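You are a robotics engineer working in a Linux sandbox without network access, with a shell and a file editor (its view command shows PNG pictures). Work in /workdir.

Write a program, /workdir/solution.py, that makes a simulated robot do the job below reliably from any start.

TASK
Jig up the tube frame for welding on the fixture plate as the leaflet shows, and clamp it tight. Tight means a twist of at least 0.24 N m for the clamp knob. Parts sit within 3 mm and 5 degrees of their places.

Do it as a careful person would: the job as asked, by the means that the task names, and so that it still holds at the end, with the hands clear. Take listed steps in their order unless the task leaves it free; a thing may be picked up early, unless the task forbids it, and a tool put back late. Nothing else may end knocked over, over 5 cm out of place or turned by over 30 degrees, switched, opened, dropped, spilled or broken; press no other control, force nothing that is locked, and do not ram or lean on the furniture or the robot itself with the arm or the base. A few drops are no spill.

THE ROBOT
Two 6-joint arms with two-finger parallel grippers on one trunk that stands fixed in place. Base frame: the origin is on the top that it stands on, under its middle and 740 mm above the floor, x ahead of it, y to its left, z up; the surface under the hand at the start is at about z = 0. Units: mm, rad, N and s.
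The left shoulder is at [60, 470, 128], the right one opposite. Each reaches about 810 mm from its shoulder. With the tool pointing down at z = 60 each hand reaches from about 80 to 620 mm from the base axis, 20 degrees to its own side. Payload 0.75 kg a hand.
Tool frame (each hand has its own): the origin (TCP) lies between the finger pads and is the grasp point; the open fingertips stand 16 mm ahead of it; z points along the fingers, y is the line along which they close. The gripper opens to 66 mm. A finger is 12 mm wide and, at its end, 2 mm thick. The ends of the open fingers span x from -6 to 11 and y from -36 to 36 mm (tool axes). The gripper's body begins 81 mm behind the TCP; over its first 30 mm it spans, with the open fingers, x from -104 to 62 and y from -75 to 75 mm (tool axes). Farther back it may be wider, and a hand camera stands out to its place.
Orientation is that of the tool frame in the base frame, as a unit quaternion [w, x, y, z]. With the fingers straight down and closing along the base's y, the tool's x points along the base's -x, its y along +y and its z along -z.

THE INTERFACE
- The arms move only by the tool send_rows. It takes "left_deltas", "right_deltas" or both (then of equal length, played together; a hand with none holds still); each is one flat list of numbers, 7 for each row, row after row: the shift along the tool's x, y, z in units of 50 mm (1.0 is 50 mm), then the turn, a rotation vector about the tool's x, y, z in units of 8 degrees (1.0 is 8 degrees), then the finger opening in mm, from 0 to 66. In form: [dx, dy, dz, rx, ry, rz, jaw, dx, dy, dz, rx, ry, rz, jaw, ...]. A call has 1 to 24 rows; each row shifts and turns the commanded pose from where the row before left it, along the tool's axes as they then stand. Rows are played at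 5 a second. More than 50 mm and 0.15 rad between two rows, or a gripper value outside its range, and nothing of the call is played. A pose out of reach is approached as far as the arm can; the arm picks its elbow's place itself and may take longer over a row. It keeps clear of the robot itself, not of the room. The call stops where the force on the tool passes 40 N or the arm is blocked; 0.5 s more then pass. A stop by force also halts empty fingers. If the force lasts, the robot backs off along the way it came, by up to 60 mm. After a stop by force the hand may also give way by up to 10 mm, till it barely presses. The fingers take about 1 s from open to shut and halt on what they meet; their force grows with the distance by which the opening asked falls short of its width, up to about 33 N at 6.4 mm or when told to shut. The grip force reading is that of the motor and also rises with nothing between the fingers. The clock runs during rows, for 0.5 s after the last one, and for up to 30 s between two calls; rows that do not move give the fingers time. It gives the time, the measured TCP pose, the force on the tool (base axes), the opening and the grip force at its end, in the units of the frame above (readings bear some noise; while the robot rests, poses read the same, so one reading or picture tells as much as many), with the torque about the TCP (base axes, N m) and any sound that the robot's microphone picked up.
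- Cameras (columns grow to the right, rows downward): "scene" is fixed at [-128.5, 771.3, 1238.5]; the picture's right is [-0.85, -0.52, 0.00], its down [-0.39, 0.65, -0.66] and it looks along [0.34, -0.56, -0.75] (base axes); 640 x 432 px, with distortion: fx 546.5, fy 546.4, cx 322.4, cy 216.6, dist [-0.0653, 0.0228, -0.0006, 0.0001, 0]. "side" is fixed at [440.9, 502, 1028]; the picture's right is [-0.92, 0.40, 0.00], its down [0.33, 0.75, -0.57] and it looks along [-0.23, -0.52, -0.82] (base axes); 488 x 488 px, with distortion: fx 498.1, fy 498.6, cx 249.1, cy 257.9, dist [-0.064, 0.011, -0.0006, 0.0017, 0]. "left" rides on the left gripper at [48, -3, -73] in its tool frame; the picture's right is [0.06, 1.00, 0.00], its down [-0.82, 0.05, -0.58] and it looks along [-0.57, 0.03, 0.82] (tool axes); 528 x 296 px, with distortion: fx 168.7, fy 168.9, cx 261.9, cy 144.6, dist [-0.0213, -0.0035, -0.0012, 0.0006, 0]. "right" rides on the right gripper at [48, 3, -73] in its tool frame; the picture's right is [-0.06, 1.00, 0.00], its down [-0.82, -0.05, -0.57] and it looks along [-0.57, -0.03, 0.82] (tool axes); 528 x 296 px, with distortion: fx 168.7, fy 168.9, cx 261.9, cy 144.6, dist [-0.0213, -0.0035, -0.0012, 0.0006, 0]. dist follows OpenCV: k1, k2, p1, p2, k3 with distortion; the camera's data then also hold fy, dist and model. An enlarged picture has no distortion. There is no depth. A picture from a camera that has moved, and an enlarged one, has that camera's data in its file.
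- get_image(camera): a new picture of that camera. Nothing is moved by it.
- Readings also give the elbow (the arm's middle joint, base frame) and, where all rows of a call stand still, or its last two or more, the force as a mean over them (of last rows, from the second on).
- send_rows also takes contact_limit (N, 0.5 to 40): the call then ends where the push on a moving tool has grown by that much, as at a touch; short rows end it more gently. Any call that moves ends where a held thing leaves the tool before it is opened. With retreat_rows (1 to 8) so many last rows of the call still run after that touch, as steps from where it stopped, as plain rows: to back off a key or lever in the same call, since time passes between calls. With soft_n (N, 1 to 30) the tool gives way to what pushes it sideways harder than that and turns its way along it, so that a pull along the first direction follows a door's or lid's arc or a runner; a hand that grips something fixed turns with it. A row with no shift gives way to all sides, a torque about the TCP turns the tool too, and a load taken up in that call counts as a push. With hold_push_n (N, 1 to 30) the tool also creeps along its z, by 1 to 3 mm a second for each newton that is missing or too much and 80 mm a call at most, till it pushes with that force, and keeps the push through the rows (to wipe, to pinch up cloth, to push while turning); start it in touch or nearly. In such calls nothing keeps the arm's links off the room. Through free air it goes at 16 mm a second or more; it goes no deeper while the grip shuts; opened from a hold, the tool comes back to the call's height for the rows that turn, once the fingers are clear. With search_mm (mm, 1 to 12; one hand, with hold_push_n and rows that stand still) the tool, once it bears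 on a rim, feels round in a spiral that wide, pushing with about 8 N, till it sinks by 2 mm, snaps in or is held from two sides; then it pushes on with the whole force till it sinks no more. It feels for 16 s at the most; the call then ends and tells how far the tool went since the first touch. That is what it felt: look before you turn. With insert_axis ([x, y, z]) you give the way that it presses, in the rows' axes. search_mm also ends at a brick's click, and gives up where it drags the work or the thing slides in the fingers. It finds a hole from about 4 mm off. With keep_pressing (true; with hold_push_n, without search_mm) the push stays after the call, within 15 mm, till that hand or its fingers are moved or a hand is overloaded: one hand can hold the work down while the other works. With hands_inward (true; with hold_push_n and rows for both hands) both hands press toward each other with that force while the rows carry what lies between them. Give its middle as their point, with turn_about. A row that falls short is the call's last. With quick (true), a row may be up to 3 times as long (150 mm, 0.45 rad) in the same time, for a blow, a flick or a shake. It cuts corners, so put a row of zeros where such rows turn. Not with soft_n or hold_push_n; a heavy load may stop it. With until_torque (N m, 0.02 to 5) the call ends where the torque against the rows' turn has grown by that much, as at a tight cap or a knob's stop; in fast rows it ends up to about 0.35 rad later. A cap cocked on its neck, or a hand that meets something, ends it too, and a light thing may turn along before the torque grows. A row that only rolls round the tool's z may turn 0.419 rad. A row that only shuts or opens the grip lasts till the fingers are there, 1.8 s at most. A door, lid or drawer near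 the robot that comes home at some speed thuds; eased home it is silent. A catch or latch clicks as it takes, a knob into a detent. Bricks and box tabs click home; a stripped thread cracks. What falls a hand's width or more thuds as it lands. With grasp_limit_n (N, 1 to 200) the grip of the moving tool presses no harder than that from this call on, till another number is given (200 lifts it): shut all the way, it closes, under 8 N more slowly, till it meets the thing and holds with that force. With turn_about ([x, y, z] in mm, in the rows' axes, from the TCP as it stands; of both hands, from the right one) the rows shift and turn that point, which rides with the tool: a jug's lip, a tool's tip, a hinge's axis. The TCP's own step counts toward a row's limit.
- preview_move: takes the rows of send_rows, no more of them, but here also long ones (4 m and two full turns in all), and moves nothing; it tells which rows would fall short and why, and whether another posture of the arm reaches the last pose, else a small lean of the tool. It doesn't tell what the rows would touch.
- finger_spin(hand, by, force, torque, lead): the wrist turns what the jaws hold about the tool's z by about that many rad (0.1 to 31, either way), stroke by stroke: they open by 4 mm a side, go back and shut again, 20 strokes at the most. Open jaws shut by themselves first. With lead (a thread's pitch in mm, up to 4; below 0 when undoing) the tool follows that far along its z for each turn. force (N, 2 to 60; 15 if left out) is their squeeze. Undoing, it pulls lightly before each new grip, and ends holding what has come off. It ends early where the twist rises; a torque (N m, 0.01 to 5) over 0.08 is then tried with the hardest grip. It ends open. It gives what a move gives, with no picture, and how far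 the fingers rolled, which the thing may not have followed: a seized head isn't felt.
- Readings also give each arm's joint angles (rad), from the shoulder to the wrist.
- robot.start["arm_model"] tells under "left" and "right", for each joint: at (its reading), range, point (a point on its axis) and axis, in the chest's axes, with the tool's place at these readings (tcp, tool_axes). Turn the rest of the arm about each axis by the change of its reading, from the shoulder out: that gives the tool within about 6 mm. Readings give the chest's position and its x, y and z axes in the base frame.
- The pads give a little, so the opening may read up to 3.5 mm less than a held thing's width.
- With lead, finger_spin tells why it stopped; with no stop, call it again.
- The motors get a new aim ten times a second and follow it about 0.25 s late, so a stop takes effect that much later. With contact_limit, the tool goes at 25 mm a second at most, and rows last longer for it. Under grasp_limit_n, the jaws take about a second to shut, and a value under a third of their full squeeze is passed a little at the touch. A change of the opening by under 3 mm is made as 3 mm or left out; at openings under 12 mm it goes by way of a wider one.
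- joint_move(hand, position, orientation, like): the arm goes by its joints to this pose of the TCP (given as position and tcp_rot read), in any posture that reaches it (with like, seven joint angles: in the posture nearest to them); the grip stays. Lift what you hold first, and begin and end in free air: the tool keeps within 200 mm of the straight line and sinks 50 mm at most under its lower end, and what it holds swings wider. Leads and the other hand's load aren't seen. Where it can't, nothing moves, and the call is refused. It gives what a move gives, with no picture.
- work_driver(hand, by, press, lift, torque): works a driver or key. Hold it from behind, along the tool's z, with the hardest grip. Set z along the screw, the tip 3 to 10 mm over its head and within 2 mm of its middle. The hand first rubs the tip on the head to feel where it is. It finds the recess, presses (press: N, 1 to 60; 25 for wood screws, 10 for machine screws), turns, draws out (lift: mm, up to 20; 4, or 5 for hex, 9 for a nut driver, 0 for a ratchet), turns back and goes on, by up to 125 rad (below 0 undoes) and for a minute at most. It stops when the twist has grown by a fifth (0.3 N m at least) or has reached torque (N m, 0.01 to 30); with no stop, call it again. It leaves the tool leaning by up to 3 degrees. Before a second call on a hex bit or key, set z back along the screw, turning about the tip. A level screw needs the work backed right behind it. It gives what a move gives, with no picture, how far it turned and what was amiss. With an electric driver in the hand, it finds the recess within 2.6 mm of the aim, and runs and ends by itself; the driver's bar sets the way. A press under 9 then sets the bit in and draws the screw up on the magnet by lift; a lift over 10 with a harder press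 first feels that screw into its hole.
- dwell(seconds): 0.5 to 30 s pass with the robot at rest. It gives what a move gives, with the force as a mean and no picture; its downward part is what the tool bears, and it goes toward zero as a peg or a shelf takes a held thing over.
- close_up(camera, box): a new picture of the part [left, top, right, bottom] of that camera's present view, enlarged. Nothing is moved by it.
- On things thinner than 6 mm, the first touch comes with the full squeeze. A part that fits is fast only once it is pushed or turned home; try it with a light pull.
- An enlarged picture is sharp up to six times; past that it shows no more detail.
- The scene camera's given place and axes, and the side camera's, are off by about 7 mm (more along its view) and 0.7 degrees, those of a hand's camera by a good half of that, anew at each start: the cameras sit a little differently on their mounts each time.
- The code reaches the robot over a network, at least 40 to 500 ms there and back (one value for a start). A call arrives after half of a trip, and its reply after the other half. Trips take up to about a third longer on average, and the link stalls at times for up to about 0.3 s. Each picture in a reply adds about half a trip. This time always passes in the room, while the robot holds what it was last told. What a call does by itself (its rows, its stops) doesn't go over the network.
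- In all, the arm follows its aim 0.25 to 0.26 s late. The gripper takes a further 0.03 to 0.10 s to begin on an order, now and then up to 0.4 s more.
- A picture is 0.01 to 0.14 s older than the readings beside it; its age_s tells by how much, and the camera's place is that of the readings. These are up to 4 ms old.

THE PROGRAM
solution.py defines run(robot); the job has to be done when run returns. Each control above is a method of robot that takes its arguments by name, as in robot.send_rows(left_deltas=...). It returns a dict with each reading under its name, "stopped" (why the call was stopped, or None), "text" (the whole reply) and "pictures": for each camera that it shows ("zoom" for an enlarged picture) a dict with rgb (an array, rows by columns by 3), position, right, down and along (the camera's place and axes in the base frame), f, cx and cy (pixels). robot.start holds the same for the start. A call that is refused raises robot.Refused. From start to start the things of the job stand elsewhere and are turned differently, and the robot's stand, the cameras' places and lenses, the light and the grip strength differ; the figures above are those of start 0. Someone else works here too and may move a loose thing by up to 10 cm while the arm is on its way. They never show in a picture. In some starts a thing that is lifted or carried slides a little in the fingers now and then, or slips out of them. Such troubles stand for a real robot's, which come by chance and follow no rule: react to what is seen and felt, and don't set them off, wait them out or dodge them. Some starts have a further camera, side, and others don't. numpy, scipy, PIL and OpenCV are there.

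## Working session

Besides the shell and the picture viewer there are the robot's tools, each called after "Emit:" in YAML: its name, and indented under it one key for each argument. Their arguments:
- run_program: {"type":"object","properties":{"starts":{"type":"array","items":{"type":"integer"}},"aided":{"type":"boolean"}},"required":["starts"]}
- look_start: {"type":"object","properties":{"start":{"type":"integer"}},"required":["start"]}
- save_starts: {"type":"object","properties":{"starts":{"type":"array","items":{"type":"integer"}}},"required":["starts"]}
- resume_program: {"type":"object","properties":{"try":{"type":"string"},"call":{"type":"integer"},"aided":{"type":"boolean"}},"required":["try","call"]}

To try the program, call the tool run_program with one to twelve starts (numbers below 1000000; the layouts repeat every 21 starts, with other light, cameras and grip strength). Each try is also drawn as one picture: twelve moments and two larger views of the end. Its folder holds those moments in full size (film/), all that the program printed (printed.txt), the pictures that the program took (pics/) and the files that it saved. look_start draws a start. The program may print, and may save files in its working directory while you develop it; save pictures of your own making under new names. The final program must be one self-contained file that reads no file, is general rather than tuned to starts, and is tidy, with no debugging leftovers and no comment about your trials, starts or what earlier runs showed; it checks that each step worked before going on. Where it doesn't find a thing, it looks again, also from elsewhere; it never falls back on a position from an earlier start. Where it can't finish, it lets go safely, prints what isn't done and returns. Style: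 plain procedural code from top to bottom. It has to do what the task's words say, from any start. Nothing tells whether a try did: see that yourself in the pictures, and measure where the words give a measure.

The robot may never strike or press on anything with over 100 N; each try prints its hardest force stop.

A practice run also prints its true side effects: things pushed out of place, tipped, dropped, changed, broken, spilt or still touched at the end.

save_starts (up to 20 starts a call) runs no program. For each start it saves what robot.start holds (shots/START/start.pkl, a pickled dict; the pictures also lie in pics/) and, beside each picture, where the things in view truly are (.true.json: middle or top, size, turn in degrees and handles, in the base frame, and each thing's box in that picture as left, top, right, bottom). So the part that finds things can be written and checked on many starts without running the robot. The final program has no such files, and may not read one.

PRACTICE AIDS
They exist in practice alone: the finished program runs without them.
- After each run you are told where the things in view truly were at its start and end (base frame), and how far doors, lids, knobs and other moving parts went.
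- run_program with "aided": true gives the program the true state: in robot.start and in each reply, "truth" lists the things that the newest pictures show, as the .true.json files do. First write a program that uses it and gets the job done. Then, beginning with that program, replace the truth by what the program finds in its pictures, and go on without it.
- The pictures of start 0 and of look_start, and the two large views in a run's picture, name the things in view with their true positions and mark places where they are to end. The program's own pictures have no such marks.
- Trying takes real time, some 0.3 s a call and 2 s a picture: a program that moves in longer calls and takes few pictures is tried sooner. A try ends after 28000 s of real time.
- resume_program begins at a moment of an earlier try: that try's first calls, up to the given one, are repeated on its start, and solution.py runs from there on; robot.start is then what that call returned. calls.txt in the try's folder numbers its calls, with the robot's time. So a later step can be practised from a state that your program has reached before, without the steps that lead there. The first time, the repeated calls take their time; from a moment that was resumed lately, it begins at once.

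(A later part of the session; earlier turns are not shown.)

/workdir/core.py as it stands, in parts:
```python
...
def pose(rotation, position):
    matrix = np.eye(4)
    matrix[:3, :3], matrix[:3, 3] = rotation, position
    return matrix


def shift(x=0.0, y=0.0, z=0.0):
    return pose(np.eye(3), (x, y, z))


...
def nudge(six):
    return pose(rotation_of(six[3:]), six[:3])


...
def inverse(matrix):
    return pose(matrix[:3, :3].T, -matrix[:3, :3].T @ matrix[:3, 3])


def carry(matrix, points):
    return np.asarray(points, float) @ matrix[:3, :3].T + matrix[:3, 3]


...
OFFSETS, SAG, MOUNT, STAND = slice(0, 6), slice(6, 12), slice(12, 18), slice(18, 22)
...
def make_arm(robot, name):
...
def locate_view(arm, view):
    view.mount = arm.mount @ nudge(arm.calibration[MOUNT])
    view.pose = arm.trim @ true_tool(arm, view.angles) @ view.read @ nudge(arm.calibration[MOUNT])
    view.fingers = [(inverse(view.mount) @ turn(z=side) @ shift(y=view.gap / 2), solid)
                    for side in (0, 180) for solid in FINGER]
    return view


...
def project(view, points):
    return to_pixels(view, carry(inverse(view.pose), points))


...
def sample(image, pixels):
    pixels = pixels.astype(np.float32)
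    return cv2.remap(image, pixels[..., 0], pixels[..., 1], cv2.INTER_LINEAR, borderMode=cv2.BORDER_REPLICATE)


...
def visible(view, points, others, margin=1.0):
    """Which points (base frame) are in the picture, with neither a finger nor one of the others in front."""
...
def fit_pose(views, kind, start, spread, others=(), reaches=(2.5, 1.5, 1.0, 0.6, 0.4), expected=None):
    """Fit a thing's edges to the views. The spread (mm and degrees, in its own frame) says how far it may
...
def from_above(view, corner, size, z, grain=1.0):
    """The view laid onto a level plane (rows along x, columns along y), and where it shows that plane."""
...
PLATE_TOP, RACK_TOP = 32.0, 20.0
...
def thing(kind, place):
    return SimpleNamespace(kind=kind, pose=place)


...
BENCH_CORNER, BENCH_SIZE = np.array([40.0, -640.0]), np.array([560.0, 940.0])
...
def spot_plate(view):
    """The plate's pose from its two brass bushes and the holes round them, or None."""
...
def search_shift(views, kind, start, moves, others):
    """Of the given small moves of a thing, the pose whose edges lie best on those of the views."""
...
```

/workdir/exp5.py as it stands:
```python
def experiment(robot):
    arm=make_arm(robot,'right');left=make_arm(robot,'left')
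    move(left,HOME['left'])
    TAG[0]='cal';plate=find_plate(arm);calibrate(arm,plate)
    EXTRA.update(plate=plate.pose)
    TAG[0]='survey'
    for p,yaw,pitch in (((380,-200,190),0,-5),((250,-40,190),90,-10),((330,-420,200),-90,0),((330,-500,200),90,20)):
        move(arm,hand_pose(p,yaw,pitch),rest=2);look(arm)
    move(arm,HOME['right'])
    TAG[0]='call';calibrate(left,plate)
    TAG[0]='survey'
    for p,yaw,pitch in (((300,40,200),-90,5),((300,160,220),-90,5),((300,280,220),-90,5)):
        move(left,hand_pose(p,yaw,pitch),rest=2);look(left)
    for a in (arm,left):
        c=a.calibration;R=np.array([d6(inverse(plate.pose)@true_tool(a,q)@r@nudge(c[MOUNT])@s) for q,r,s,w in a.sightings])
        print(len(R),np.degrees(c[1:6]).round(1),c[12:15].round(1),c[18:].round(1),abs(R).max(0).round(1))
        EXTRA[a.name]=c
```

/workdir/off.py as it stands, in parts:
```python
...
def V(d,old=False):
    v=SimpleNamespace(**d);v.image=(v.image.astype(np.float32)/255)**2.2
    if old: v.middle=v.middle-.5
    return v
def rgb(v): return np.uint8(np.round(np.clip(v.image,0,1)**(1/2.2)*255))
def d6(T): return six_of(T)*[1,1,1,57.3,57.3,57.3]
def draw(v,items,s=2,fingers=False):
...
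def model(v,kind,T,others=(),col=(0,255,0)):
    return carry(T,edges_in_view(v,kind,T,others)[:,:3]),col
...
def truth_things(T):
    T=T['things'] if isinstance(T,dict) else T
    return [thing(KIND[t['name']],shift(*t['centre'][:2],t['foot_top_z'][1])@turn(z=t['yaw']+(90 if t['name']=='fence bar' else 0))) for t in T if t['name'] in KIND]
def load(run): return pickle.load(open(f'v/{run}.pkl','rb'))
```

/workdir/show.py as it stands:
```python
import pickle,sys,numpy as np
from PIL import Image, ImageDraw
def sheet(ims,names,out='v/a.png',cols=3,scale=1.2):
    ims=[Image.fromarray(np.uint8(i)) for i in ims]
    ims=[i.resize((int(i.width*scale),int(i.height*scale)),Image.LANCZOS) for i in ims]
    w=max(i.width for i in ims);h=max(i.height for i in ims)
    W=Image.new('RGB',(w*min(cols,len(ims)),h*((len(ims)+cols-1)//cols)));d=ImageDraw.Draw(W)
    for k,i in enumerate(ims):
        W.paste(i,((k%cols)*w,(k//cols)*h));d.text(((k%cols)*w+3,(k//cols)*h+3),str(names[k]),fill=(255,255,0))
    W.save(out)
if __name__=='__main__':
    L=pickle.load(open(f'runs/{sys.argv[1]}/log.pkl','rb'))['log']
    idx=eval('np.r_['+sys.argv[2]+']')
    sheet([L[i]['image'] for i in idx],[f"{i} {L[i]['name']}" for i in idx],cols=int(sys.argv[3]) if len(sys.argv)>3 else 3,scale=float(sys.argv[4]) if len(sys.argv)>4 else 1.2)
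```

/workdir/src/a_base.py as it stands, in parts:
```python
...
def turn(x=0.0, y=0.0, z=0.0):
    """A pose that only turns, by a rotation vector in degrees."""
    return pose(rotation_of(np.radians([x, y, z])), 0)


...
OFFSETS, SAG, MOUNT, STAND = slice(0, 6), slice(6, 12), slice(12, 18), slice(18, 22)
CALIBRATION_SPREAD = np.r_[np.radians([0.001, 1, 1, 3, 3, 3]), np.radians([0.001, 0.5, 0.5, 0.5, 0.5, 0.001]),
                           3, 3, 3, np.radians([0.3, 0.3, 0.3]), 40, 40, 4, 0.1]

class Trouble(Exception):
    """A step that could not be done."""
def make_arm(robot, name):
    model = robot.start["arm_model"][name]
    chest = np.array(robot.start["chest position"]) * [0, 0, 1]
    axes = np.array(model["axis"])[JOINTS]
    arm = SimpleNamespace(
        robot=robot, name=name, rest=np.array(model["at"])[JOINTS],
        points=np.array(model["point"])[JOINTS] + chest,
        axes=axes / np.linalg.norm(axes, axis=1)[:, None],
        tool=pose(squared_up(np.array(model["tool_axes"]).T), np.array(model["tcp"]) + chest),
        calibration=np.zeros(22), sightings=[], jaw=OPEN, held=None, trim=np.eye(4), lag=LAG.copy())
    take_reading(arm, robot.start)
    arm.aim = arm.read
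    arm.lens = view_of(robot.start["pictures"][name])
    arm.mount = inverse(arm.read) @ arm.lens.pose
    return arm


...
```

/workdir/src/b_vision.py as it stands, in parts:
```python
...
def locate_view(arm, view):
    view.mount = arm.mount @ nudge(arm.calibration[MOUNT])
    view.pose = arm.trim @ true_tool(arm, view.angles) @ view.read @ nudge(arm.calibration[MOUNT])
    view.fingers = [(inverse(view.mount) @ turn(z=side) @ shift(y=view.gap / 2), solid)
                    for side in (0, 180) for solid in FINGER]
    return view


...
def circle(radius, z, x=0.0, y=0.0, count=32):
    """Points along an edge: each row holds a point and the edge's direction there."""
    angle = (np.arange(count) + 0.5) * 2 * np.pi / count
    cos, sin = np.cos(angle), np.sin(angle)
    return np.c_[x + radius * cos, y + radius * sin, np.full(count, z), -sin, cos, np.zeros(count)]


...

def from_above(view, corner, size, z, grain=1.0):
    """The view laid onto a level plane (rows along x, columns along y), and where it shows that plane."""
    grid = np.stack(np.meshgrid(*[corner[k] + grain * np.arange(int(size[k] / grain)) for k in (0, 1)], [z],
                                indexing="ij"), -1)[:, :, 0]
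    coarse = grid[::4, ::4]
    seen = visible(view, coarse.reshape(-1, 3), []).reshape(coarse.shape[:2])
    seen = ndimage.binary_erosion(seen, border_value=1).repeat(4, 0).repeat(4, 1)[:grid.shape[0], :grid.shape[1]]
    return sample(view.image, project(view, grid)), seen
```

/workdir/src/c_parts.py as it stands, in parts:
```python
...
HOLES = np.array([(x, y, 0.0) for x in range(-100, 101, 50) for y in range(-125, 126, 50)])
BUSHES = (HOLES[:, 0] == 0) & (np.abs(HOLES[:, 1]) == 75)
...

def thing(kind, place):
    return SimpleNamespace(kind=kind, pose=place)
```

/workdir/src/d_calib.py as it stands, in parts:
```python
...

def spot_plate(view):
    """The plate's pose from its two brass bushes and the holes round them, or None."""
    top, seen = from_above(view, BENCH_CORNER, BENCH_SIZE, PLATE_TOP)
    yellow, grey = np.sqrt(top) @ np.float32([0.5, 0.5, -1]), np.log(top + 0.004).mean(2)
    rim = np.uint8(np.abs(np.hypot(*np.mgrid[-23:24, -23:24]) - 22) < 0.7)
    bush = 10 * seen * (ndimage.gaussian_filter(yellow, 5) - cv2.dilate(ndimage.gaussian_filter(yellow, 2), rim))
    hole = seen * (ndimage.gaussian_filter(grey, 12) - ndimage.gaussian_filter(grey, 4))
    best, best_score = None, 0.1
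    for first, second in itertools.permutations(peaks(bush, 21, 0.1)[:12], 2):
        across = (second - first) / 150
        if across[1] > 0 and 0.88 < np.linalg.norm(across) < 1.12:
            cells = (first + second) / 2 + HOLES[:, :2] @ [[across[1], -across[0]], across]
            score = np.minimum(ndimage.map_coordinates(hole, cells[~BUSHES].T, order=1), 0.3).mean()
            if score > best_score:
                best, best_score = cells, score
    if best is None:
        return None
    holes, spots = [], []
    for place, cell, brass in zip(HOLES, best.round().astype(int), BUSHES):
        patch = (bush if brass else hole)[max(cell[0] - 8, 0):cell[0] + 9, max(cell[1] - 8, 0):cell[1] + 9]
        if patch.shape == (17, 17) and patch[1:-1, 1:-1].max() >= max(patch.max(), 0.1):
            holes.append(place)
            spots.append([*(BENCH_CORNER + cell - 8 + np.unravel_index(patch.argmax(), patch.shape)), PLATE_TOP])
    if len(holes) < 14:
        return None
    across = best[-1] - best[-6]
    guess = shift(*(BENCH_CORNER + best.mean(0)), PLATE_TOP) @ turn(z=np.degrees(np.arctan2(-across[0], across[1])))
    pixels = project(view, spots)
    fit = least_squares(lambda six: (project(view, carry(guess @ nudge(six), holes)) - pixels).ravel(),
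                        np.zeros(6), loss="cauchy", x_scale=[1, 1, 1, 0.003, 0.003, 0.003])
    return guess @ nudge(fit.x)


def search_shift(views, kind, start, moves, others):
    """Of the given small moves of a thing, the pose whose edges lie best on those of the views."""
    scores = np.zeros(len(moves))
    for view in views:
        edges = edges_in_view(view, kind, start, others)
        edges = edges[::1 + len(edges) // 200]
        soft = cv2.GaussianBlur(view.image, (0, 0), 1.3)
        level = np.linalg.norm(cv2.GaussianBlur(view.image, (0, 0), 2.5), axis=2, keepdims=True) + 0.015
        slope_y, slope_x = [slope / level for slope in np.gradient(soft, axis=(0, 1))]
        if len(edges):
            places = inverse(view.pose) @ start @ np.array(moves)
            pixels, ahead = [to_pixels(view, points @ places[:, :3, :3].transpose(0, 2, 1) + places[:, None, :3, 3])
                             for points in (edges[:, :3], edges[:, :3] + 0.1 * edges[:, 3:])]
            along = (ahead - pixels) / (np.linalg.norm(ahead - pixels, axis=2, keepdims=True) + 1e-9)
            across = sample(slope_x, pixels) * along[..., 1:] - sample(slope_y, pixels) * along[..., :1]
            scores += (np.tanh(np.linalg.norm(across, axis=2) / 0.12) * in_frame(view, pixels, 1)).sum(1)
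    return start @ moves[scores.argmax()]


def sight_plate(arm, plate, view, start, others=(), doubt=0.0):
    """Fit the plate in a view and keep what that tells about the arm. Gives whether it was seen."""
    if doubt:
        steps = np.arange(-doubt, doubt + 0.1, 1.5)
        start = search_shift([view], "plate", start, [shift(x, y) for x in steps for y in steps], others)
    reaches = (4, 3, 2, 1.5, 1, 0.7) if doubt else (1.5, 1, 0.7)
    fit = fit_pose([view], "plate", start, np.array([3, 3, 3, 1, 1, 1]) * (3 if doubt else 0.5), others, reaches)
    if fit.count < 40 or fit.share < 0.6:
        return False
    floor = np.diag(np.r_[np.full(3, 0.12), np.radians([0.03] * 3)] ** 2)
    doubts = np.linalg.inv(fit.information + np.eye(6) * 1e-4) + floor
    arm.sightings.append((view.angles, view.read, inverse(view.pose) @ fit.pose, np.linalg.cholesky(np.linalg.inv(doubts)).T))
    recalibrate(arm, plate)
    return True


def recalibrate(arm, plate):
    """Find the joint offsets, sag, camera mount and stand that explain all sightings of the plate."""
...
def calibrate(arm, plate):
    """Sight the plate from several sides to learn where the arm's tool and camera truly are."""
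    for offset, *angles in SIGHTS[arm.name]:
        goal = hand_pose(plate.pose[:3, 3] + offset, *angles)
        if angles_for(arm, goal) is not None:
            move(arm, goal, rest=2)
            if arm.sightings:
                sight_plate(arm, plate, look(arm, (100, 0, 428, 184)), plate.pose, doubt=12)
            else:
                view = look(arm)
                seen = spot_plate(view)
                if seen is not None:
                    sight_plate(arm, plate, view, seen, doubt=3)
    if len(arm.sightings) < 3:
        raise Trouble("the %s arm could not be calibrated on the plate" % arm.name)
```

View /workdir/v/a.png

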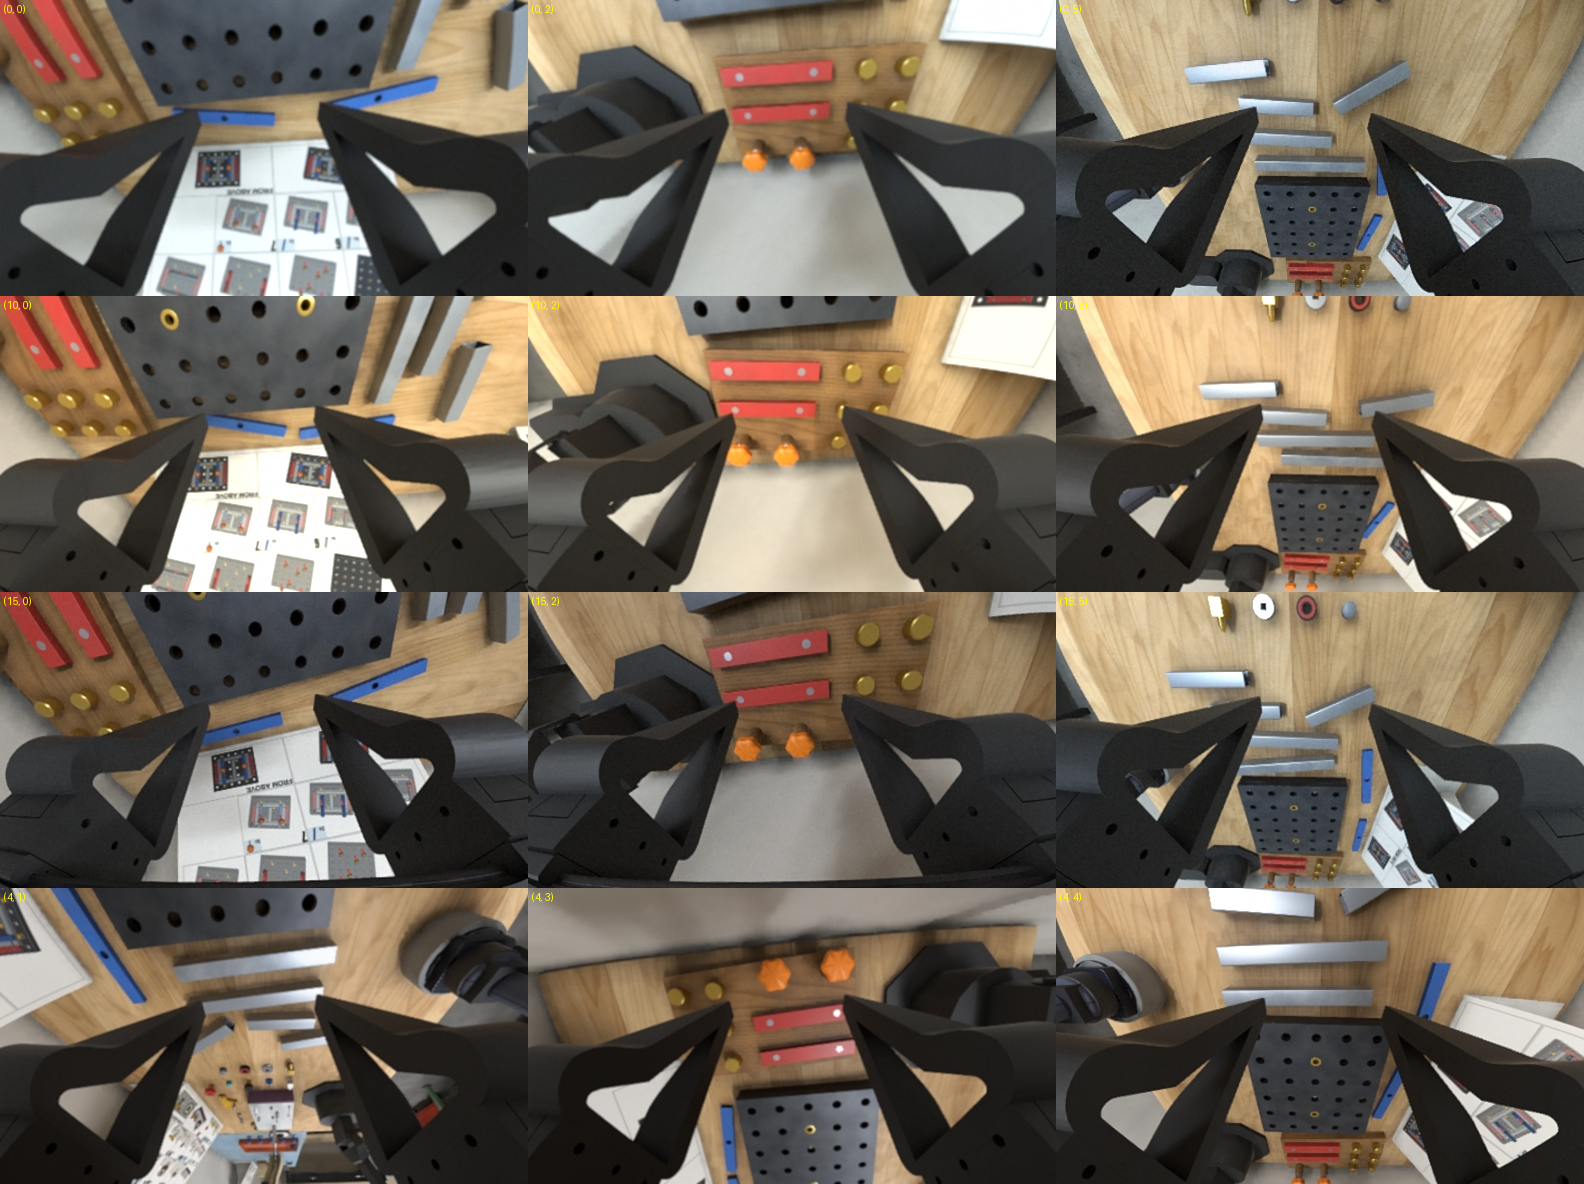

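```bash
cd /workdir && cat >> off.py <<'E'
def load010(s):
    D=pickle.load(open(f'runs/010_start{s}/log.pkl','rb'));arms={n:make_arm(SimpleNamespace(start=D['extra']),n) for n in ('right','left')}
    for n in arms: arms[n].calibration=D['more'][n].copy()
    x,y,z,yaw=arms['right'].calibration[STAND];G=inverse(nudge([x,y,0,0,0,yaw]));plate=thing('plate',G@D['more']['plate'])
    for a in arms.values(): a.trim=G
    L=[V(d) for d in D['log']]
    for v in L: locate_view(arms[v.arm],v)
    for n,a in arms.items():
        c=[]
        for v in L:
            if v.arm==n and v.name[:3]=='cal':
                p=carry(plate.pose,[(x,y,0) for x in range(-75,76,50) for y in range(-100,101,50)]);p=p[visible(v,p,[])]
                if len(p): c+=list(np.log(sample(cv2.blur(v.image,(7,7)),project(v,p)[None])[0]))
        c=np.array(c);a.white=np.median(c-c[:,1:2],axis=0)
    for v in L: v.white=arms[v.arm].white
    return D,arms,plate,L,truth_things(D['extra']['truth'])
E
cat > an12.py <<'E'
from off import *
import collections
St=collections.defaultdict(list)
for s in (0,3,4,9,10,15):
    D,arms,plate,L,TT=load010(s);S=[v for v in L if v.name=='survey']
    f=[t for t in TT if t.kind in('fence','strap')]
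    A=[];B=[]
    for t in f:
        st=search_shift(S[:4],t.kind,t.pose,[shift(x,y) for x in range(-20,21,2) for y in range(-20,21,2)],[]);r=fit_pose(S[:4],t.kind,st,np.array([3,3,.3,.01,.01,3]));A.append(t.pose[:2,3]);B.append(r.pose[:2,3])
    r=least_squares(lambda p:(carry(shift(60,-470)@nudge([p[0],p[1],0,0,0,p[2]])@shift(-60,470),np.c_[A,np.zeros(4)])[:,:2]-B).ravel(),np.zeros(3),loss='cauchy');p=r.x
    G=shift(60,-470)@nudge([p[0],p[1],0,0,0,p[2]])@shift(-60,470);print(s,p[:2],np.degrees(p[2]).round(2),abs(r.fun).max().round(1),arms['right'].white,arms['left'].white,d6(plate.pose)[[0,1,5]])
    for t in TT: t.pose=G@t.pose
    for v in L:
        im=np.log(cv2.GaussianBlur(v.image,(0,0),.8)+.002)-v.white
        def take(name,p):
            p=p[visible(v,p,TT,-.5)&(np.linalg.norm(p-v.pose[:3,3],axis=1)<400)]
            if len(p): c=sample(im.astype(np.float32),project(v,p)[None])[0];St[name]+=list(np.c_[c[:,0]-c[:,1],c[:,1]-c[:,2],c[:,1]])
        for t in TT:
            h={'fence':35,'strap':70,'long tube':100,'short tube':50}.get(t.kind,3)
            take(t.kind,carry(t.pose,[(x,0,.1) for x in np.linspace(-h,h,8)]))
            if t.kind=='stop': take('rack',carry(t.pose,[(0,27,-20),(0,-27,-20)]))
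        take('table',np.array([(x,y,0.) for x in (110,520) for y in range(-100,250,25)]+[(x,240,0.) for x in range(100,500,25)]))
        take('plate',carry(plate.pose,[(x,y,0) for x in range(-75,76,50) for y in range(-100,101,50)]))
for k,c in St.items():
    c=np.array(c);print('%-10s'%k,len(c),*[n+str(np.percentile(x,[1,10,50,90,99])) for n,x in (('a',c[:,0]),('b',c[:,1]),('b-a',c[:,1]-c[:,0]),('L',c[:,2]))])
E
python3 an12.py
```

```text
0 [2.54 2.77] 0.83 2.9 [-0.21  0.    0.2 ] [-0.23  0.    0.21] [ 298.8  -194.17    0.65]
3 [0.43 3.82] 0.72 3.1 [ 0.1   0.   -0.03] [ 0.03  0.   -0.03] [ 297.22 -194.28    0.54]
4 [-6.06 -0.51] 0.03 0.3 [-0.04  0.    0.13] [-0.02  0.    0.08] [ 293.61 -200.48    0.19]
9 [-4.07  1.74] 0.16 0.6 [-0.1   0.    0.08] [-0.6  0.   0.3] [ 294.99 -197.11    0.24]
10 [1.49 4.69] 1.66 1.0 [-0.04  0.   -0.01] [-0.01  0.    0.01] [ 294.29 -188.07    1.56]
15 [-8.19  0.6 ] 1.21 10.1 [-0.1   0.    0.16] [-0.21  0.    0.21] [ 237.79 -247.83    0.16]
fence      383 a[0.83 1.42 2.08 2.34 2.42] b[0.06 0.13 0.32 0.39 0.46] b-a[-2.04 -2.   -1.76 -1.21 -0.66] L[-3.63 -3.21 -2.58 -1.75 -1.07]
long tube  491 a[-0.1  -0.07 -0.03  0.05  0.55] b[-0.07 -0.04  0.01  0.15  0.88] b-a[-0.03  0.    0.04  0.08  0.33] L[-3.01 -1.63 -1.02 -0.08  0.  ]
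plate      1124 a[-0.06 -0.03 -0.    0.05  0.44] b[-0.09 -0.05 -0.    0.07  0.67] b-a[-0.07 -0.03 -0.    0.04  0.23] L[-3.69 -3.23 -2.55 -1.57 -0.66]
strap      321 a[-1.12 -1.06 -0.98 -0.13  0.25] b[-1.07 -1.04 -0.97 -0.26  0.25] b-a[-0.21 -0.11  0.    0.1   0.34] L[-3.17 -2.49 -1.81 -1.19 -0.68]
table      508 a[-0.05  0.27  0.45  0.52  0.61] b[0.16 0.58 0.74 0.87 0.93] b-a[0.04 0.2  0.31 0.38 0.56] L[-2.85 -1.58 -1.   -0.37 -0.  ]
stop       574 a[0.36 0.45 0.53 0.57 0.58] b[1.06 1.28 1.8  1.86 1.91] b-a[0.68 0.82 1.27 1.34 1.39] L[-2.47 -2.01 -1.5  -1.1  -0.36]
rack       165 a[0.33 0.56 0.69 0.76 0.79] b[0.59 0.9  1.06 1.16 1.21] b-a[0.15 0.29 0.36 0.45 0.62] L[-3.2  -2.63 -2.   -1.25 -0.63]
short tube 404 a[-0.09 -0.07 -0.03  0.21  0.53] b[-0.07 -0.04  0.01  0.31  0.84] b-a[-0.05  0.    0.04  0.13  0.34] L[-1.9  -1.55 -0.85 -0.01  0.  ]
knob       80 a[0.74 0.98 1.29 1.38 1.39] b[1.28 1.55 1.97 2.57 2.63] b-a[0.12 0.37 0.87 1.22 1.25] L[-1.78 -1.73 -1.58 -1.05 -0.71]
```

```bash
cd /workdir && cat > an13.py <<'E'
from off import *
D=pickle.load(open(f'runs/010_start15/log.pkl','rb'));arm=make_arm(SimpleNamespace(start=D['extra']),'right')
L=[locate_view(arm,V(d)) for d in D['log'][:9]];print(d6(D['more']['plate']),[v.name for v in L])
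P=spot_plate(L[0]);print(d6(P))
top,seen=from_above(L[0],BENCH_CORNER,BENCH_SIZE,PLATE_TOP);t=np.uint8(top**(1/2.2)*255);t[~seen]//=3
sheet([draw(L[0],[model(L[0],'plate',P)],1),t[::-1,::-1][150:500,250:800]],range(2),scale=1.3)
E
python3 an13.py
```

```text
[ 261.95 -239.22   32.      0.      0.      1.09] ['cal', 'cal', 'cal', 'cal', 'cal', 'cal', 'cal', 'cal', 'survey']
[ 261.95 -239.22   21.1    -0.23   -4.15    1.08]
```

View /workdir/v/a.png

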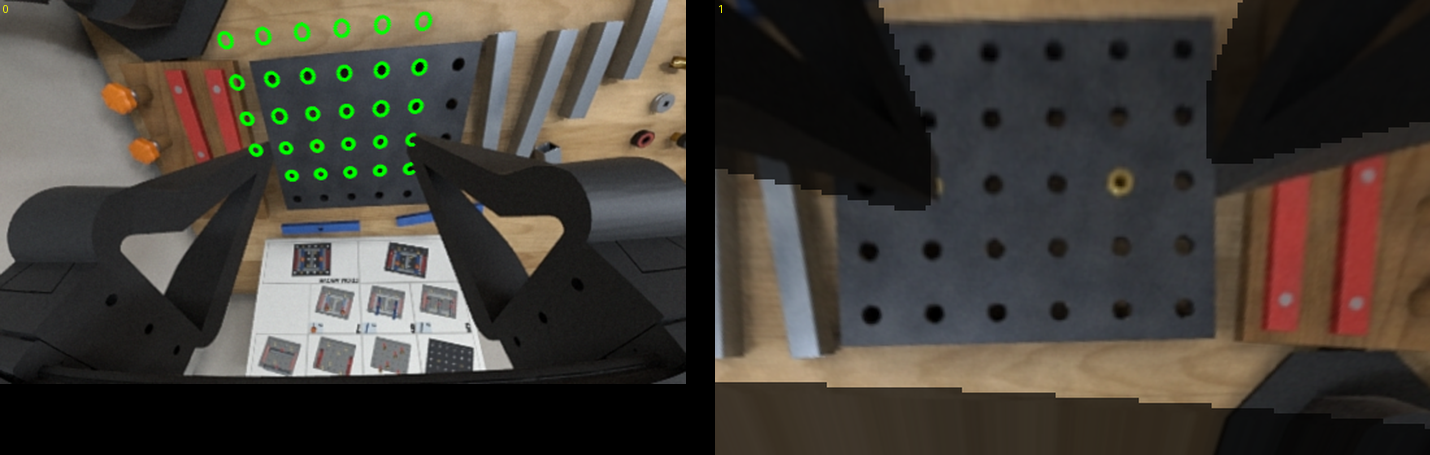

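```bash
cd /workdir
python3 - <<'E'
s=open('src/d_calib.py').read()
old=s[s.index("def spot_plate"):s.index("def search_shift")]
new='''def spot_plate(view):
    """The plate's pose from its grid of holes, or None unless all four sides of the grid are seen."""
    top, seen = from_above(view, BENCH_CORNER, BENCH_SIZE, PLATE_TOP, 2)
    grey = np.log(top + 0.004).mean(2)
    dark = seen * (ndimage.gaussian_filter(grey, 6) - ndimage.gaussian_filter(grey, 2))
    near = ndimage.gaussian_filter(ndimage.maximum_filter(np.clip(dark, 0.1, 0.4), 5), 1.5)
    best_score = 0
    for yaw, scale in itertools.product(range(-45, 46, 3), (0.92, 0.96, 1, 1.04, 1.08)):
        offsets = np.round(carry(turn(z=yaw), HOLES[~BUSHES])[:, :2] * scale / 2).astype(int)
        score = sum(np.roll(near, -offset, (0, 1)) for offset in offsets)[50:-50, 60:-60]
        if score.max() > best_score:
            middle = np.add(np.unravel_index(score.argmax(), score.shape), (50, 60))
            best_score, cells = score.max(), middle + offsets
            guess = shift(*(BENCH_CORNER + 2 * middle), PLATE_TOP) @ turn(z=yaw)
    holes, spots = [], []
    for hole, cell in zip(HOLES[~BUSHES], cells):
        patch = dark[max(cell[0] - 6, 0):cell[0] + 7, max(cell[1] - 6, 0):cell[1] + 7]
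        if patch.shape == (13, 13) and patch[1:-1, 1:-1].max() >= max(patch.max(), 0.2):
            holes.append(hole)
            spots.append([*(BENCH_CORNER + 2 * (cell - 6 + np.unravel_index(patch.argmax(), patch.shape))), PLATE_TOP])
    if len(holes) < 16:
        return None
    holes, pixels = np.array(holes), project(view, spots)
    fit = least_squares(lambda six: (project(view, carry(guess @ nudge(six), holes)) - pixels).ravel(),
                        np.zeros(6), loss="cauchy", x_scale=[1, 1, 1, 0.003, 0.003, 0.003])
    holes = holes[np.hypot(*fit.fun.reshape(-1, 2).T) < 2]
    sides = [(holes[:, axis] == end).sum() for axis, end in ((0, -100), (0, 100), (1, -125), (1, 125))]
    return guess @ nudge(fit.x) if min(sides) >= 2 else None


'''
s=s.replace(old,new)
s=s.replace('''    recalibrate(arm, plate)
    return True
''','''    between_holes = carry(fit.pose, list(itertools.product(range(-75, 76, 50), range(-100, 101, 50), [0])))
    pixels = project(view, between_holes[visible(view, between_holes, others)])
    greys = np.log(sample(cv2.blur(view.image, (5, 5)), pixels[None])[0] + 0.002)
    arm.greys = np.r_[arm.greys, greys - greys[:, 1:2]]
    recalibrate(arm, plate)
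    return True
''')
s=s.replace('''        raise Trouble("the %s arm could not be calibrated on the plate" % arm.name)
''','''        raise Trouble("the %s arm could not be calibrated on the plate" % arm.name)
    if arm.name == "right":
        x, y, z, yaw = arm.calibration[STAND]
        plate.pose = inverse(nudge([x, y, 0, 0, 0, yaw])) @ plate.pose
        arm.calibration[STAND] = 0, 0, z, 0
''')
open('src/d_calib.py','w').write(s)
s=open('src/a_base.py').read()
s=s.replace("3, 3, 3, np.radians([0.3, 0.3, 0.3])","3, 3, 5, np.radians([0.3, 0.3, 0.3])").replace("sightings=[], ","sightings=[], greys=np.zeros((0, 3)),\n        ")
open('src/a_base.py','w').write(s)
s=open('src/b_vision.py').read()
s=s.replace('''    view.mount = arm.mount @ nudge(arm.calibration[MOUNT])
''','''    view.white = np.median(arm.greys, axis=0) if len(arm.greys) else np.zeros(3)
    view.mount = arm.mount @ nudge(arm.calibration[MOUNT])
''')
s=s.replace("def from_above(view, corner, size, z, grain=1.0):","def from_above(view, corner, size, z, grain, others=()):")
s=s.replace('''    coarse = grid[::4, ::4]
    seen = visible(view, coarse.reshape(-1, 3), []).reshape(coarse.shape[:2])
    seen = ndimage.binary_erosion(seen, border_value=1).repeat(4, 0).repeat(4, 1)[:grid.shape[0], :grid.shape[1]]
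''','''    coarse = grid[::2, ::2]
    seen = visible(view, coarse.reshape(-1, 3), others, 2).reshape(coarse.shape[:2])
    seen = seen.repeat(2, 0).repeat(2, 1)[:grid.shape[0], :grid.shape[1]]
''')
open('src/b_vision.py','w').write(s)
E
cat > src/e_spot.py <<'E'


# ---------------------------------------------------------------- spotting the parts

# Half length, half width and the height of the top where each kind of part is laid out.
SIZES = {"stop": (12, 12, 40), "fence": (75, 12, 33), "long tube": (112, 12.5, 25), "short tube": (62, 12.5, 25),
         "strap": (85, 11, 10), "knob": (17, 17, 75)}
TUBES = ("long tube", "short tube")
ROUND = ("stop", "knob")


def likeness(colours, white, kind):
    """How well each pixel has the colour of this kind of thing, from 0 to 1."""
    red, green, blue = np.moveaxis(np.log(colours + 0.002) - white, -1, 0)
    warm, yellow = red - green, green - blue
    if kind == "stop":
        margin = np.minimum(yellow - warm - 0.72, 0.9 - warm)
    elif kind == "knob":
        margin = np.minimum(warm - 0.95, yellow - 1.2)
    elif kind == "fence":
        margin = warm - yellow - 0.5
    elif kind == "strap":
        margin = -np.maximum(warm, yellow) - 0.4
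    elif kind == "wood":
        margin = np.minimum(np.minimum(yellow - 0.3, 0.9 - warm), 0.35 - np.abs(yellow - warm - 0.3))
    else:
        margin = np.minimum(0.22 - np.abs(warm), 0.33 - np.abs(yellow))
    return np.clip(0.5 + margin / 0.2, 0, 1)


def template(kind):
    """Points on a part's top, and four groups of points just outside it."""
    length, width, _ = SIZES[kind]
    if kind in ROUND:
        return circle(0.55 * width, 0, count=8)[:, :3], circle(width + 7, 0, count=24)[:, :3].reshape(4, 6, 3)
    core = np.array([(x, y, 0) for x in np.linspace(5 - length, length - 5, 10) for y in (-5, 5)])
    sides = [[(x, side * (width + 7), 0) for x in np.linspace(8 - length, length - 8, 6)] for side in (-1, 1)]
    ends = [[(side * (length + 8), y, 0) for y in np.linspace(-5, 5, 6)] for side in (-1, 1)]
    return core, np.array(sides + ends)


def spot(view, kind, middle, reach, others, z=None):
    """Scored poses at which a part of this kind may lie, within reach of a point."""
    length, _, laid_out = SIZES[kind]
    z = laid_out if z is None else z
    corner = np.asarray(middle[:2]) - reach - length - 12
    top, seen = from_above(view, corner, np.full(2, 2 * (reach + length + 12)), z, 2, others)
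    like, bright = likeness(top, view.white, kind), np.log(top[..., 1] + 0.002)
    layers = cv2.GaussianBlur(np.dstack([like * seen, bright * seen, seen]).astype(np.float32), (0, 0), 1.2)
    stride = 1 if kind in ROUND else 2
    stands_out = np.maximum(like - cv2.blur(like, (30, 30)), bright - cv2.blur(bright, (30, 30)))
    cells = stride * np.argwhere(((layers[..., 0] > 0.6) & (stands_out > 0.15))[::stride, ::stride])
    cells = cells[np.linalg.norm(corner + 2 * cells - middle[:2], axis=1) < reach][:30000]
    if not len(cells):
        return []
    core, outside = template(kind)
    yaws = [0] if kind in ROUND else np.arange(-90, 90, 3)
    scores = []
    for yaw in yaws:
        inner, outer = [sample(layers, cells[:, None, ::-1] + carry(turn(z=yaw), points.reshape(-1, 3))[:, 1::-1] / 2)
                        for points in (core, outside)]
        inner, outer = inner.mean(1, keepdims=True), outer.reshape(-1, 4, 6, 3).mean(2)
        contrast = inner[..., :2] / (inner[..., 2:] + 1e-3) - outer[..., :2] / (outer[..., 2:] + 1e-3)
        contrast = np.clip(contrast.max(2) if kind in TUBES else contrast[..., 0], 0, 1)
        contrast = contrast * outer[..., 2] + 0.3 * (1 - outer[..., 2])
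        scores.append((inner[:, 0, 0] / (inner[:, 0, 2] + 1e-3)) ** 2 * inner[:, 0, 2]
                      * (0.7 * contrast.mean(1) + 0.3 * contrast.min(1)))
    best, score = np.argmax(scores, axis=0), np.max(scores, axis=0)
    return strongest([thing(kind, shift(*(corner + 2 * cells[k]), z) @ turn(z=yaws[best[k]]), score[k])
                      for k in np.argsort(-score)[:400] if score[k] > 0.3])


def overlap(first, second):
    """Whether two parts, seen from above, take up the same place."""
    points = carry(inverse(second.pose) @ first.pose, template(first.kind)[0])
    return (np.abs(points[:, :2]) < SIZES[second.kind][:2]).all(1).mean() > 0.15


def strongest(things):
    """Of findings that are rivals for one place, the best."""
    kept = []
    for found in sorted(things, key=lambda found: -found.score):
        if not any(alike(found, other) and overlap(found, other) for other in kept):
            kept.append(found)
    return kept


def alike(first, second):
    return first.kind == second.kind or first.kind in TUBES and second.kind in TUBES
E
sed -i 's/^def thing(kind, place):/def thing(kind, place, score=1.0):/; s/SimpleNamespace(kind=kind, pose=place)/SimpleNamespace(kind=kind, pose=place, score=score)/' src/c_parts.py
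./build.sh exp5.py
cat > an14.py <<'E'
from off import *
for s in (0,3,4,9,10,15):
    D=pickle.load(open(f'runs/010_start{s}/log.pkl','rb'));o=''
    for n,tag in (('right','cal'),('left','call')):
        arm=make_arm(SimpleNamespace(start=D['extra']),n);v=locate_view(arm,V([d for d in D['log'] if d['name']==tag][0]));t=time.time();P=spot_plate(v);o+=str(None if P is None else d6(P).round(0))+' %.1fs '%(time.time()-t)
    print(s,o)
for s in (0,3,4,9,10):
    D,arms,plate,L,TT=load010(s);S=[v for v in L if v.name=='survey'];found=[];t0=time.time()
    for i,v in enumerate(S):
        F=strongest([f for k in SIZES for f in spot(v,k,v.pose[:3,3],330,[])])
        for f in F: f.view=i
        found+=F
    print(s,'%.1fs'%(time.time()-t0));good={};bad=''
    for f in strongest(found):
        d=[np.linalg.norm(t.pose[:2,3]-f.pose[:2,3]) if t.kind==f.kind else 999 for t in TT];k=np.argmin(d)
        if d[k]<25: good[k]='%.2f'%f.score
        else: bad+=' %s(%d,%d)v%d:%.2f'%(f.kind,*f.pose[:2,3],f.view,f.score)
    print('  ',' '.join(t.kind[:3]+':'+good.get(k,'--') for k,t in enumerate(TT)));print('   extra',bad)
E
python3 an14.py
```

```text
0 [ 308. -207.   36.   -2.   -2.    2.] 0.6s [ 300. -200.   24.    2.   -4.   -3.] 0.6s 
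3 [ 306. -205.   36.   -3.   -2.   -0.] 0.5s [ 296. -191.   46.   -1.    3.    1.] 0.5s 
4 [ 301. -190.   34.    1.   -1.    2.] 0.6s [ 308. -187.   30.    2.   -0.    0.] 0.6s 
9 [ 299. -186.   35.    0.   -1.    2.] 0.6s [ 298. -222.   39.   -2.   -3.   -1.] 0.7s 
10 [ 330. -223.   35.   -5.   -4.    1.] 0.7s [ 297. -205.   33.   -0.   -3.   -4.] 0.6s 
15 [ 311. -189.   26.   -0.   -3.    1.] 0.6s [ 298. -189.   23.    1.    2.    0.] 0.7s 
0 11.2s
   sto:0.90 sto:0.66 sto:0.94 sto:0.75 sto:-- sto:0.84 fen:0.86 fen:0.77 lon:0.77 lon:0.80 sho:0.89 sho:0.95 sho:0.85 str:0.54 str:0.54 kno:0.94
   extra  knob(328,-535)v3:0.93 short tube(317,-326)v3:0.74 short tube(417,-274)v3:0.65 long tube(255,-240)v3:0.63 short tube(121,-399)v2:0.63 long tube(287,-60)v5:0.62 short tube(-19,37)v4:0.60 long tube(328,-235)v0:0.60 short tube(13,-443)v2:0.55 short tube(221,-282)v3:0.55 long tube(251,-184)v3:0.55 short tube(414,-101)v0:0.54 short tube(268,-102)v4:0.54 long tube(628,-123)v0:0.53 short tube(577,351)v6:0.52 long tube(343,-232)v3:0.52 long tube(346,-200)v4:0.52 short tube(65,-546)v3:0.50 long tube(271,-212)v3:0.47 long tube(375,-260)v3:0.46 stop(561,385)v6:0.46 short tube(642,-237)v0:0.46 long tube(612,-243)v0:0.44 long tube(266,-156)v4:0.44 long tube(382,-156)v4:0.44 long tube(191,-224)v3:0.44 long tube(632,-195)v0:0.43 long tube(11,-405)v2:0.43 long tube(263,-284)v3:0.43 long tube(338,-148)v4:0.43 long tube(524,-163)v0:0.41 long tube(258,-144)v4:0.41 long tube(604,-291)v0:0.41 long tube(640,-171)v0:0.39 short tube(576,17)v4:0.39 long tube(331,-112)v5:0.39 long tube(227,-204)v3:0.36 long tube(616,-231)v0:0.36 stop(373,349)v6:0.34 long tube(314,-224)v4:0.34 long tube(350,-156)v4:0.32 long tube(584,-227)v0:0.32
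3 11.9s
   sto:0.95 sto:0.96 sto:0.97 sto:0.92 sto:0.78 sto:0.93 fen:0.88 fen:0.80 lon:0.95 lon:0.95 sho:0.79 sho:0.83 sho:0.95 str:0.31 str:0.40 kno:0.48
   extra  short tube(314,-326)v3:0.79 long tube(252,-236)v3:0.77 knob(290,-511)v2:0.72 short tube(218,-282)v3:0.69 short tube(135,-416)v2:0.68 long tube(252,-184)v3:0.65 short tube(414,-274)v3:0.62 short tube(358,-294)v3:0.61 long tube(304,-300)v3:0.61 short tube(7,-444)v2:0.59 long tube(340,-232)v3:0.57 stop(560,384)v6:0.57 long tube(272,-208)v3:0.56 short tube(520,-20)v1:0.56 short tube(376,-105)v4:0.55 short tube(580,350)v6:0.55 long tube(324,-216)v3:0.55 long tube(340,-236)v3:0.55 long tube(288,-61)v5:0.54 short tube(-15,38)v4:0.54 long tube(616,-112)v0:0.52 long tube(612,-236)v0:0.52 short tube(410,-98)v0:0.50 long tube(224,-248)v3:0.50 short tube(46,-542)v3:0.50 long tube(624,-184)v0:0.49 short tube(579,-368)v2:0.48 short tube(14,-598)v3:0.46 long tube(304,-180)v3:0.46 long tube(312,-184)v3:0.46 long tube(344,-180)v3:0.45 short tube(562,-278)v0:0.44 long tube(304,-89)v5:0.44 long tube(268,-224)v3:0.43 long tube(320,-224)v3:0.42 long tube(640,-164)v0:0.42 long tube(1,-406)v2:0.41 long tube(516,-156)v0:0.41 short tube(548,-8)v1:0.40 long tube(328,-117)v5:0.40 long tube(632,-196)v0:0.38 long tube(636,-176)v0:0.38 long tube(254,-151)v4:0.37 short tube(615,-360)v2:0.37 long tube(532,-212)v0:0.32 stop(370,348)v6:0.30
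4 12.3s
   sto:0.92 sto:0.71 sto:0.95 sto:0.88 sto:0.83 sto:0.92 fen:0.89 fen:0.91 lon:0.95 lon:0.97 sho:0.97 sho:0.95 sho:0.98 str:0.54 str:0.76 kno:0.93
   extra  knob(327,-544)v3:0.93 short tube(229,-60)v1:0.82 short tube(310,-331)v3:0.70 long tube(248,-245)v3:0.69 short tube(132,-426)v2:0.68 short tube(571,344)v6:0.65 short tube(533,-56)v1:0.64 short tube(-25,33)v4:0.63 short tube(410,-283)v3:0.63 short tube(214,-291)v3:0.61 long tube(324,-241)v0:0.60 short tube(361,-60)v1:0.60 long tube(620,-161)v0:0.56 short tube(58,-551)v3:0.56 short tube(4,-450)v2:0.55 short tube(407,-117)v5:0.52 short tube(574,-259)v0:0.52 long tube(332,-241)v3:0.52 long tube(248,-156)v4:0.52 long tube(336,-208)v4:0.50 short tube(634,-275)v0:0.49 long tube(620,-229)v0:0.49 short tube(560,-410)v2:0.48 short tube(374,-118)v4:0.48 long tube(252,-204)v4:0.47 short tube(52,-390)v2:0.47 short tube(557,-52)v1:0.47 long tube(624,-269)v0:0.47 short tube(386,-187)v0:0.47 long tube(216,-253)v3:0.46 long tube(268,-217)v3:0.43 long tube(309,-107)v5:0.43 long tube(260,-160)v4:0.42 long tube(336,-245)v3:0.42 long tube(520,-193)v0:0.41 short tube(-46,-28)v1:0.41 long tube(213,-107)v5:0.38 long tube(272,-297)v3:0.38 short tube(616,-406)v2:0.37 long tube(340,-309)v0:0.33 stop(371,340)v6:0.33 long tube(564,-165)v0:0.32 long tube(217,-127)v5:0.31 long tube(177,-115)v5:0.31
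9 12.8s
   sto:0.93 sto:0.71 sto:0.77 sto:0.86 sto:0.45 sto:0.82 fen:0.91 fen:0.88 lon:0.95 lon:0.85 sho:0.96 sho:0.91 sho:0.94 str:0.54 str:0.36 kno:0.67
   extra  knob(327,-532)v3:0.92 short tube(231,-55)v1:0.91 short tube(515,-31)v1:0.87 short tube(310,-329)v3:0.72 long tube(655,-235)v0:0.71 short tube(132,-424)v2:0.67 short tube(242,-293)v3:0.64 long tube(248,-239)v3:0.63 short tube(410,-281)v3:0.62 short tube(409,-105)v0:0.57 short tube(370,-285)v3:0.54 long tube(220,-251)v3:0.53 short tube(365,-109)v0:0.53 short tube(-26,37)v4:0.52 short tube(4,-444)v2:0.51 short tube(565,-217)v0:0.51 long tube(264,-223)v3:0.51 long tube(619,-115)v0:0.50 short tube(58,-549)v3:0.49 long tube(372,-255)v3:0.48 long tube(6,-406)v2:0.48 long tube(627,-163)v0:0.47 short tube(619,347)v6:0.47 short tube(217,-110)v4:0.46 long tube(320,-223)v3:0.45 long tube(247,-204)v4:0.45 long tube(264,-231)v3:0.44 long tube(651,-179)v0:0.43 long tube(623,-179)v0:0.43 long tube(607,-223)v0:0.43 long tube(335,-252)v4:0.42 long tube(655,-247)v0:0.42 long tube(325,-111)v5:0.41 long tube(336,-243)v3:0.41 long tube(320,-227)v3:0.40 short tube(-1,-605)v3:0.39 long tube(272,-295)v3:0.39 long tube(583,-223)v0:0.39 long tube(248,-203)v3:0.38 short tube(539,-19)v1:0.38 long tube(631,-287)v0:0.37 long tube(515,-183)v0:0.35 stop(377,343)v6:0.33 long tube(339,-104)v4:0.31 long tube(595,-32)v4:0.30
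10 12.6s
   sto:0.93 sto:0.68 sto:0.95 sto:0.87 sto:0.66 sto:0.91 fen:0.89 fen:0.90 lon:0.95 lon:0.96 sho:0.98 sho:0.89 sho:0.96 str:0.48 str:-- kno:--
   extra  short tube(233,-328)v2:0.78 stop(544,393)v6:0.69 short tube(113,-392)v2:0.63 short tube(-35,39)v4:0.63 long tube(249,-234)v3:0.63 long tube(269,-242)v3:0.63 long tube(249,-182)v3:0.62 long tube(280,-50)v5:0.59 short tube(347,-292)v3:0.59 long tube(285,-178)v3:0.58 short tube(9,-440)v2:0.55 long tube(265,-214)v3:0.55 short tube(334,-330)v0:0.54 short tube(566,357)v6:0.53 stop(196,281)v6:0.53 long tube(217,-246)v3:0.53 long tube(265,-222)v3:0.51 short tube(518,-178)v0:0.51 short tube(410,-94)v0:0.50 long tube(333,-178)v3:0.50 long tube(249,-178)v3:0.48 long tube(-16,-414)v2:0.48 short tube(528,-16)v1:0.48 strap(459,-193)v0:0.48 long tube(369,-222)v3:0.48 long tube(325,-222)v3:0.47 long tube(277,-178)v3:0.47 stop(277,-528)v2:0.47 long tube(250,-102)v4:0.46 long tube(592,-236)v0:0.46 stop(279,-506)v3:0.46 long tube(341,-230)v3:0.46 short tube(565,-372)v2:0.45 long tube(608,-124)v0:0.45 long tube(177,-190)v3:0.45 short tube(-95,59)v1:0.44 short tube(558,-70)v0:0.44 long tube(608,-140)v0:0.42 short tube(119,-528)v3:0.41 long tube(217,-230)v3:0.41 long tube(265,-286)v3:0.39 long tube(261,-234)v3:0.38 stop(296,-260)v0:0.36 stop(354,359)v6:0.36 short tube(526,409)v6:0.35 short tube(-115,-12)v1:0.34 long tube(200,71)v6:0.34 short tube(573,-336)v2:0.33 stop(191,-504)v3:0.32 long tube(270,-94)v4:0.32 long tube(528,-220)v0:0.30
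```

```bash
cd /workdir && cat > an15.py <<'E'
from off import *
ims=[]
for s,i in ((10,3),(3,3),(10,0),(3,0)):
    D,arms,plate,L,TT=load010(s);v=[v for v in L if v.name=='survey'][i]
    ims.append(rgb(v));ims.append(np.dstack([likeness(v.image,v.white,k) for k in ('knob','stop','strap')])*255);ims.append(np.dstack([likeness(v.image,v.white,k) for k in ('fence','wood','long tube')])*255)
    if i==3:
        k=[t for t in TT if t.kind=='knob'][0];u=project(v,k.pose[:3,3]+[0,0,0]).astype(int);print(rgb(v)[u[1]-4:u[1]+5:4,u[0]-8:u[0]+9:8].reshape(-1,3).tolist())
sheet(ims,range(12),scale=.9)
E
python3 an15.py
```

```text
[[242, 136, 52], [243, 146, 58], [244, 153, 69], [255, 166, 66], [255, 172, 65], [255, 170, 64], [255, 173, 69], [255, 174, 68], [255, 175, 68]]
[[245, 136, 51], [253, 144, 57], [253, 143, 56], [255, 150, 66], [255, 146, 60], [253, 144, 58], [253, 146, 63], [255, 148, 64], [255, 147, 58]]
```

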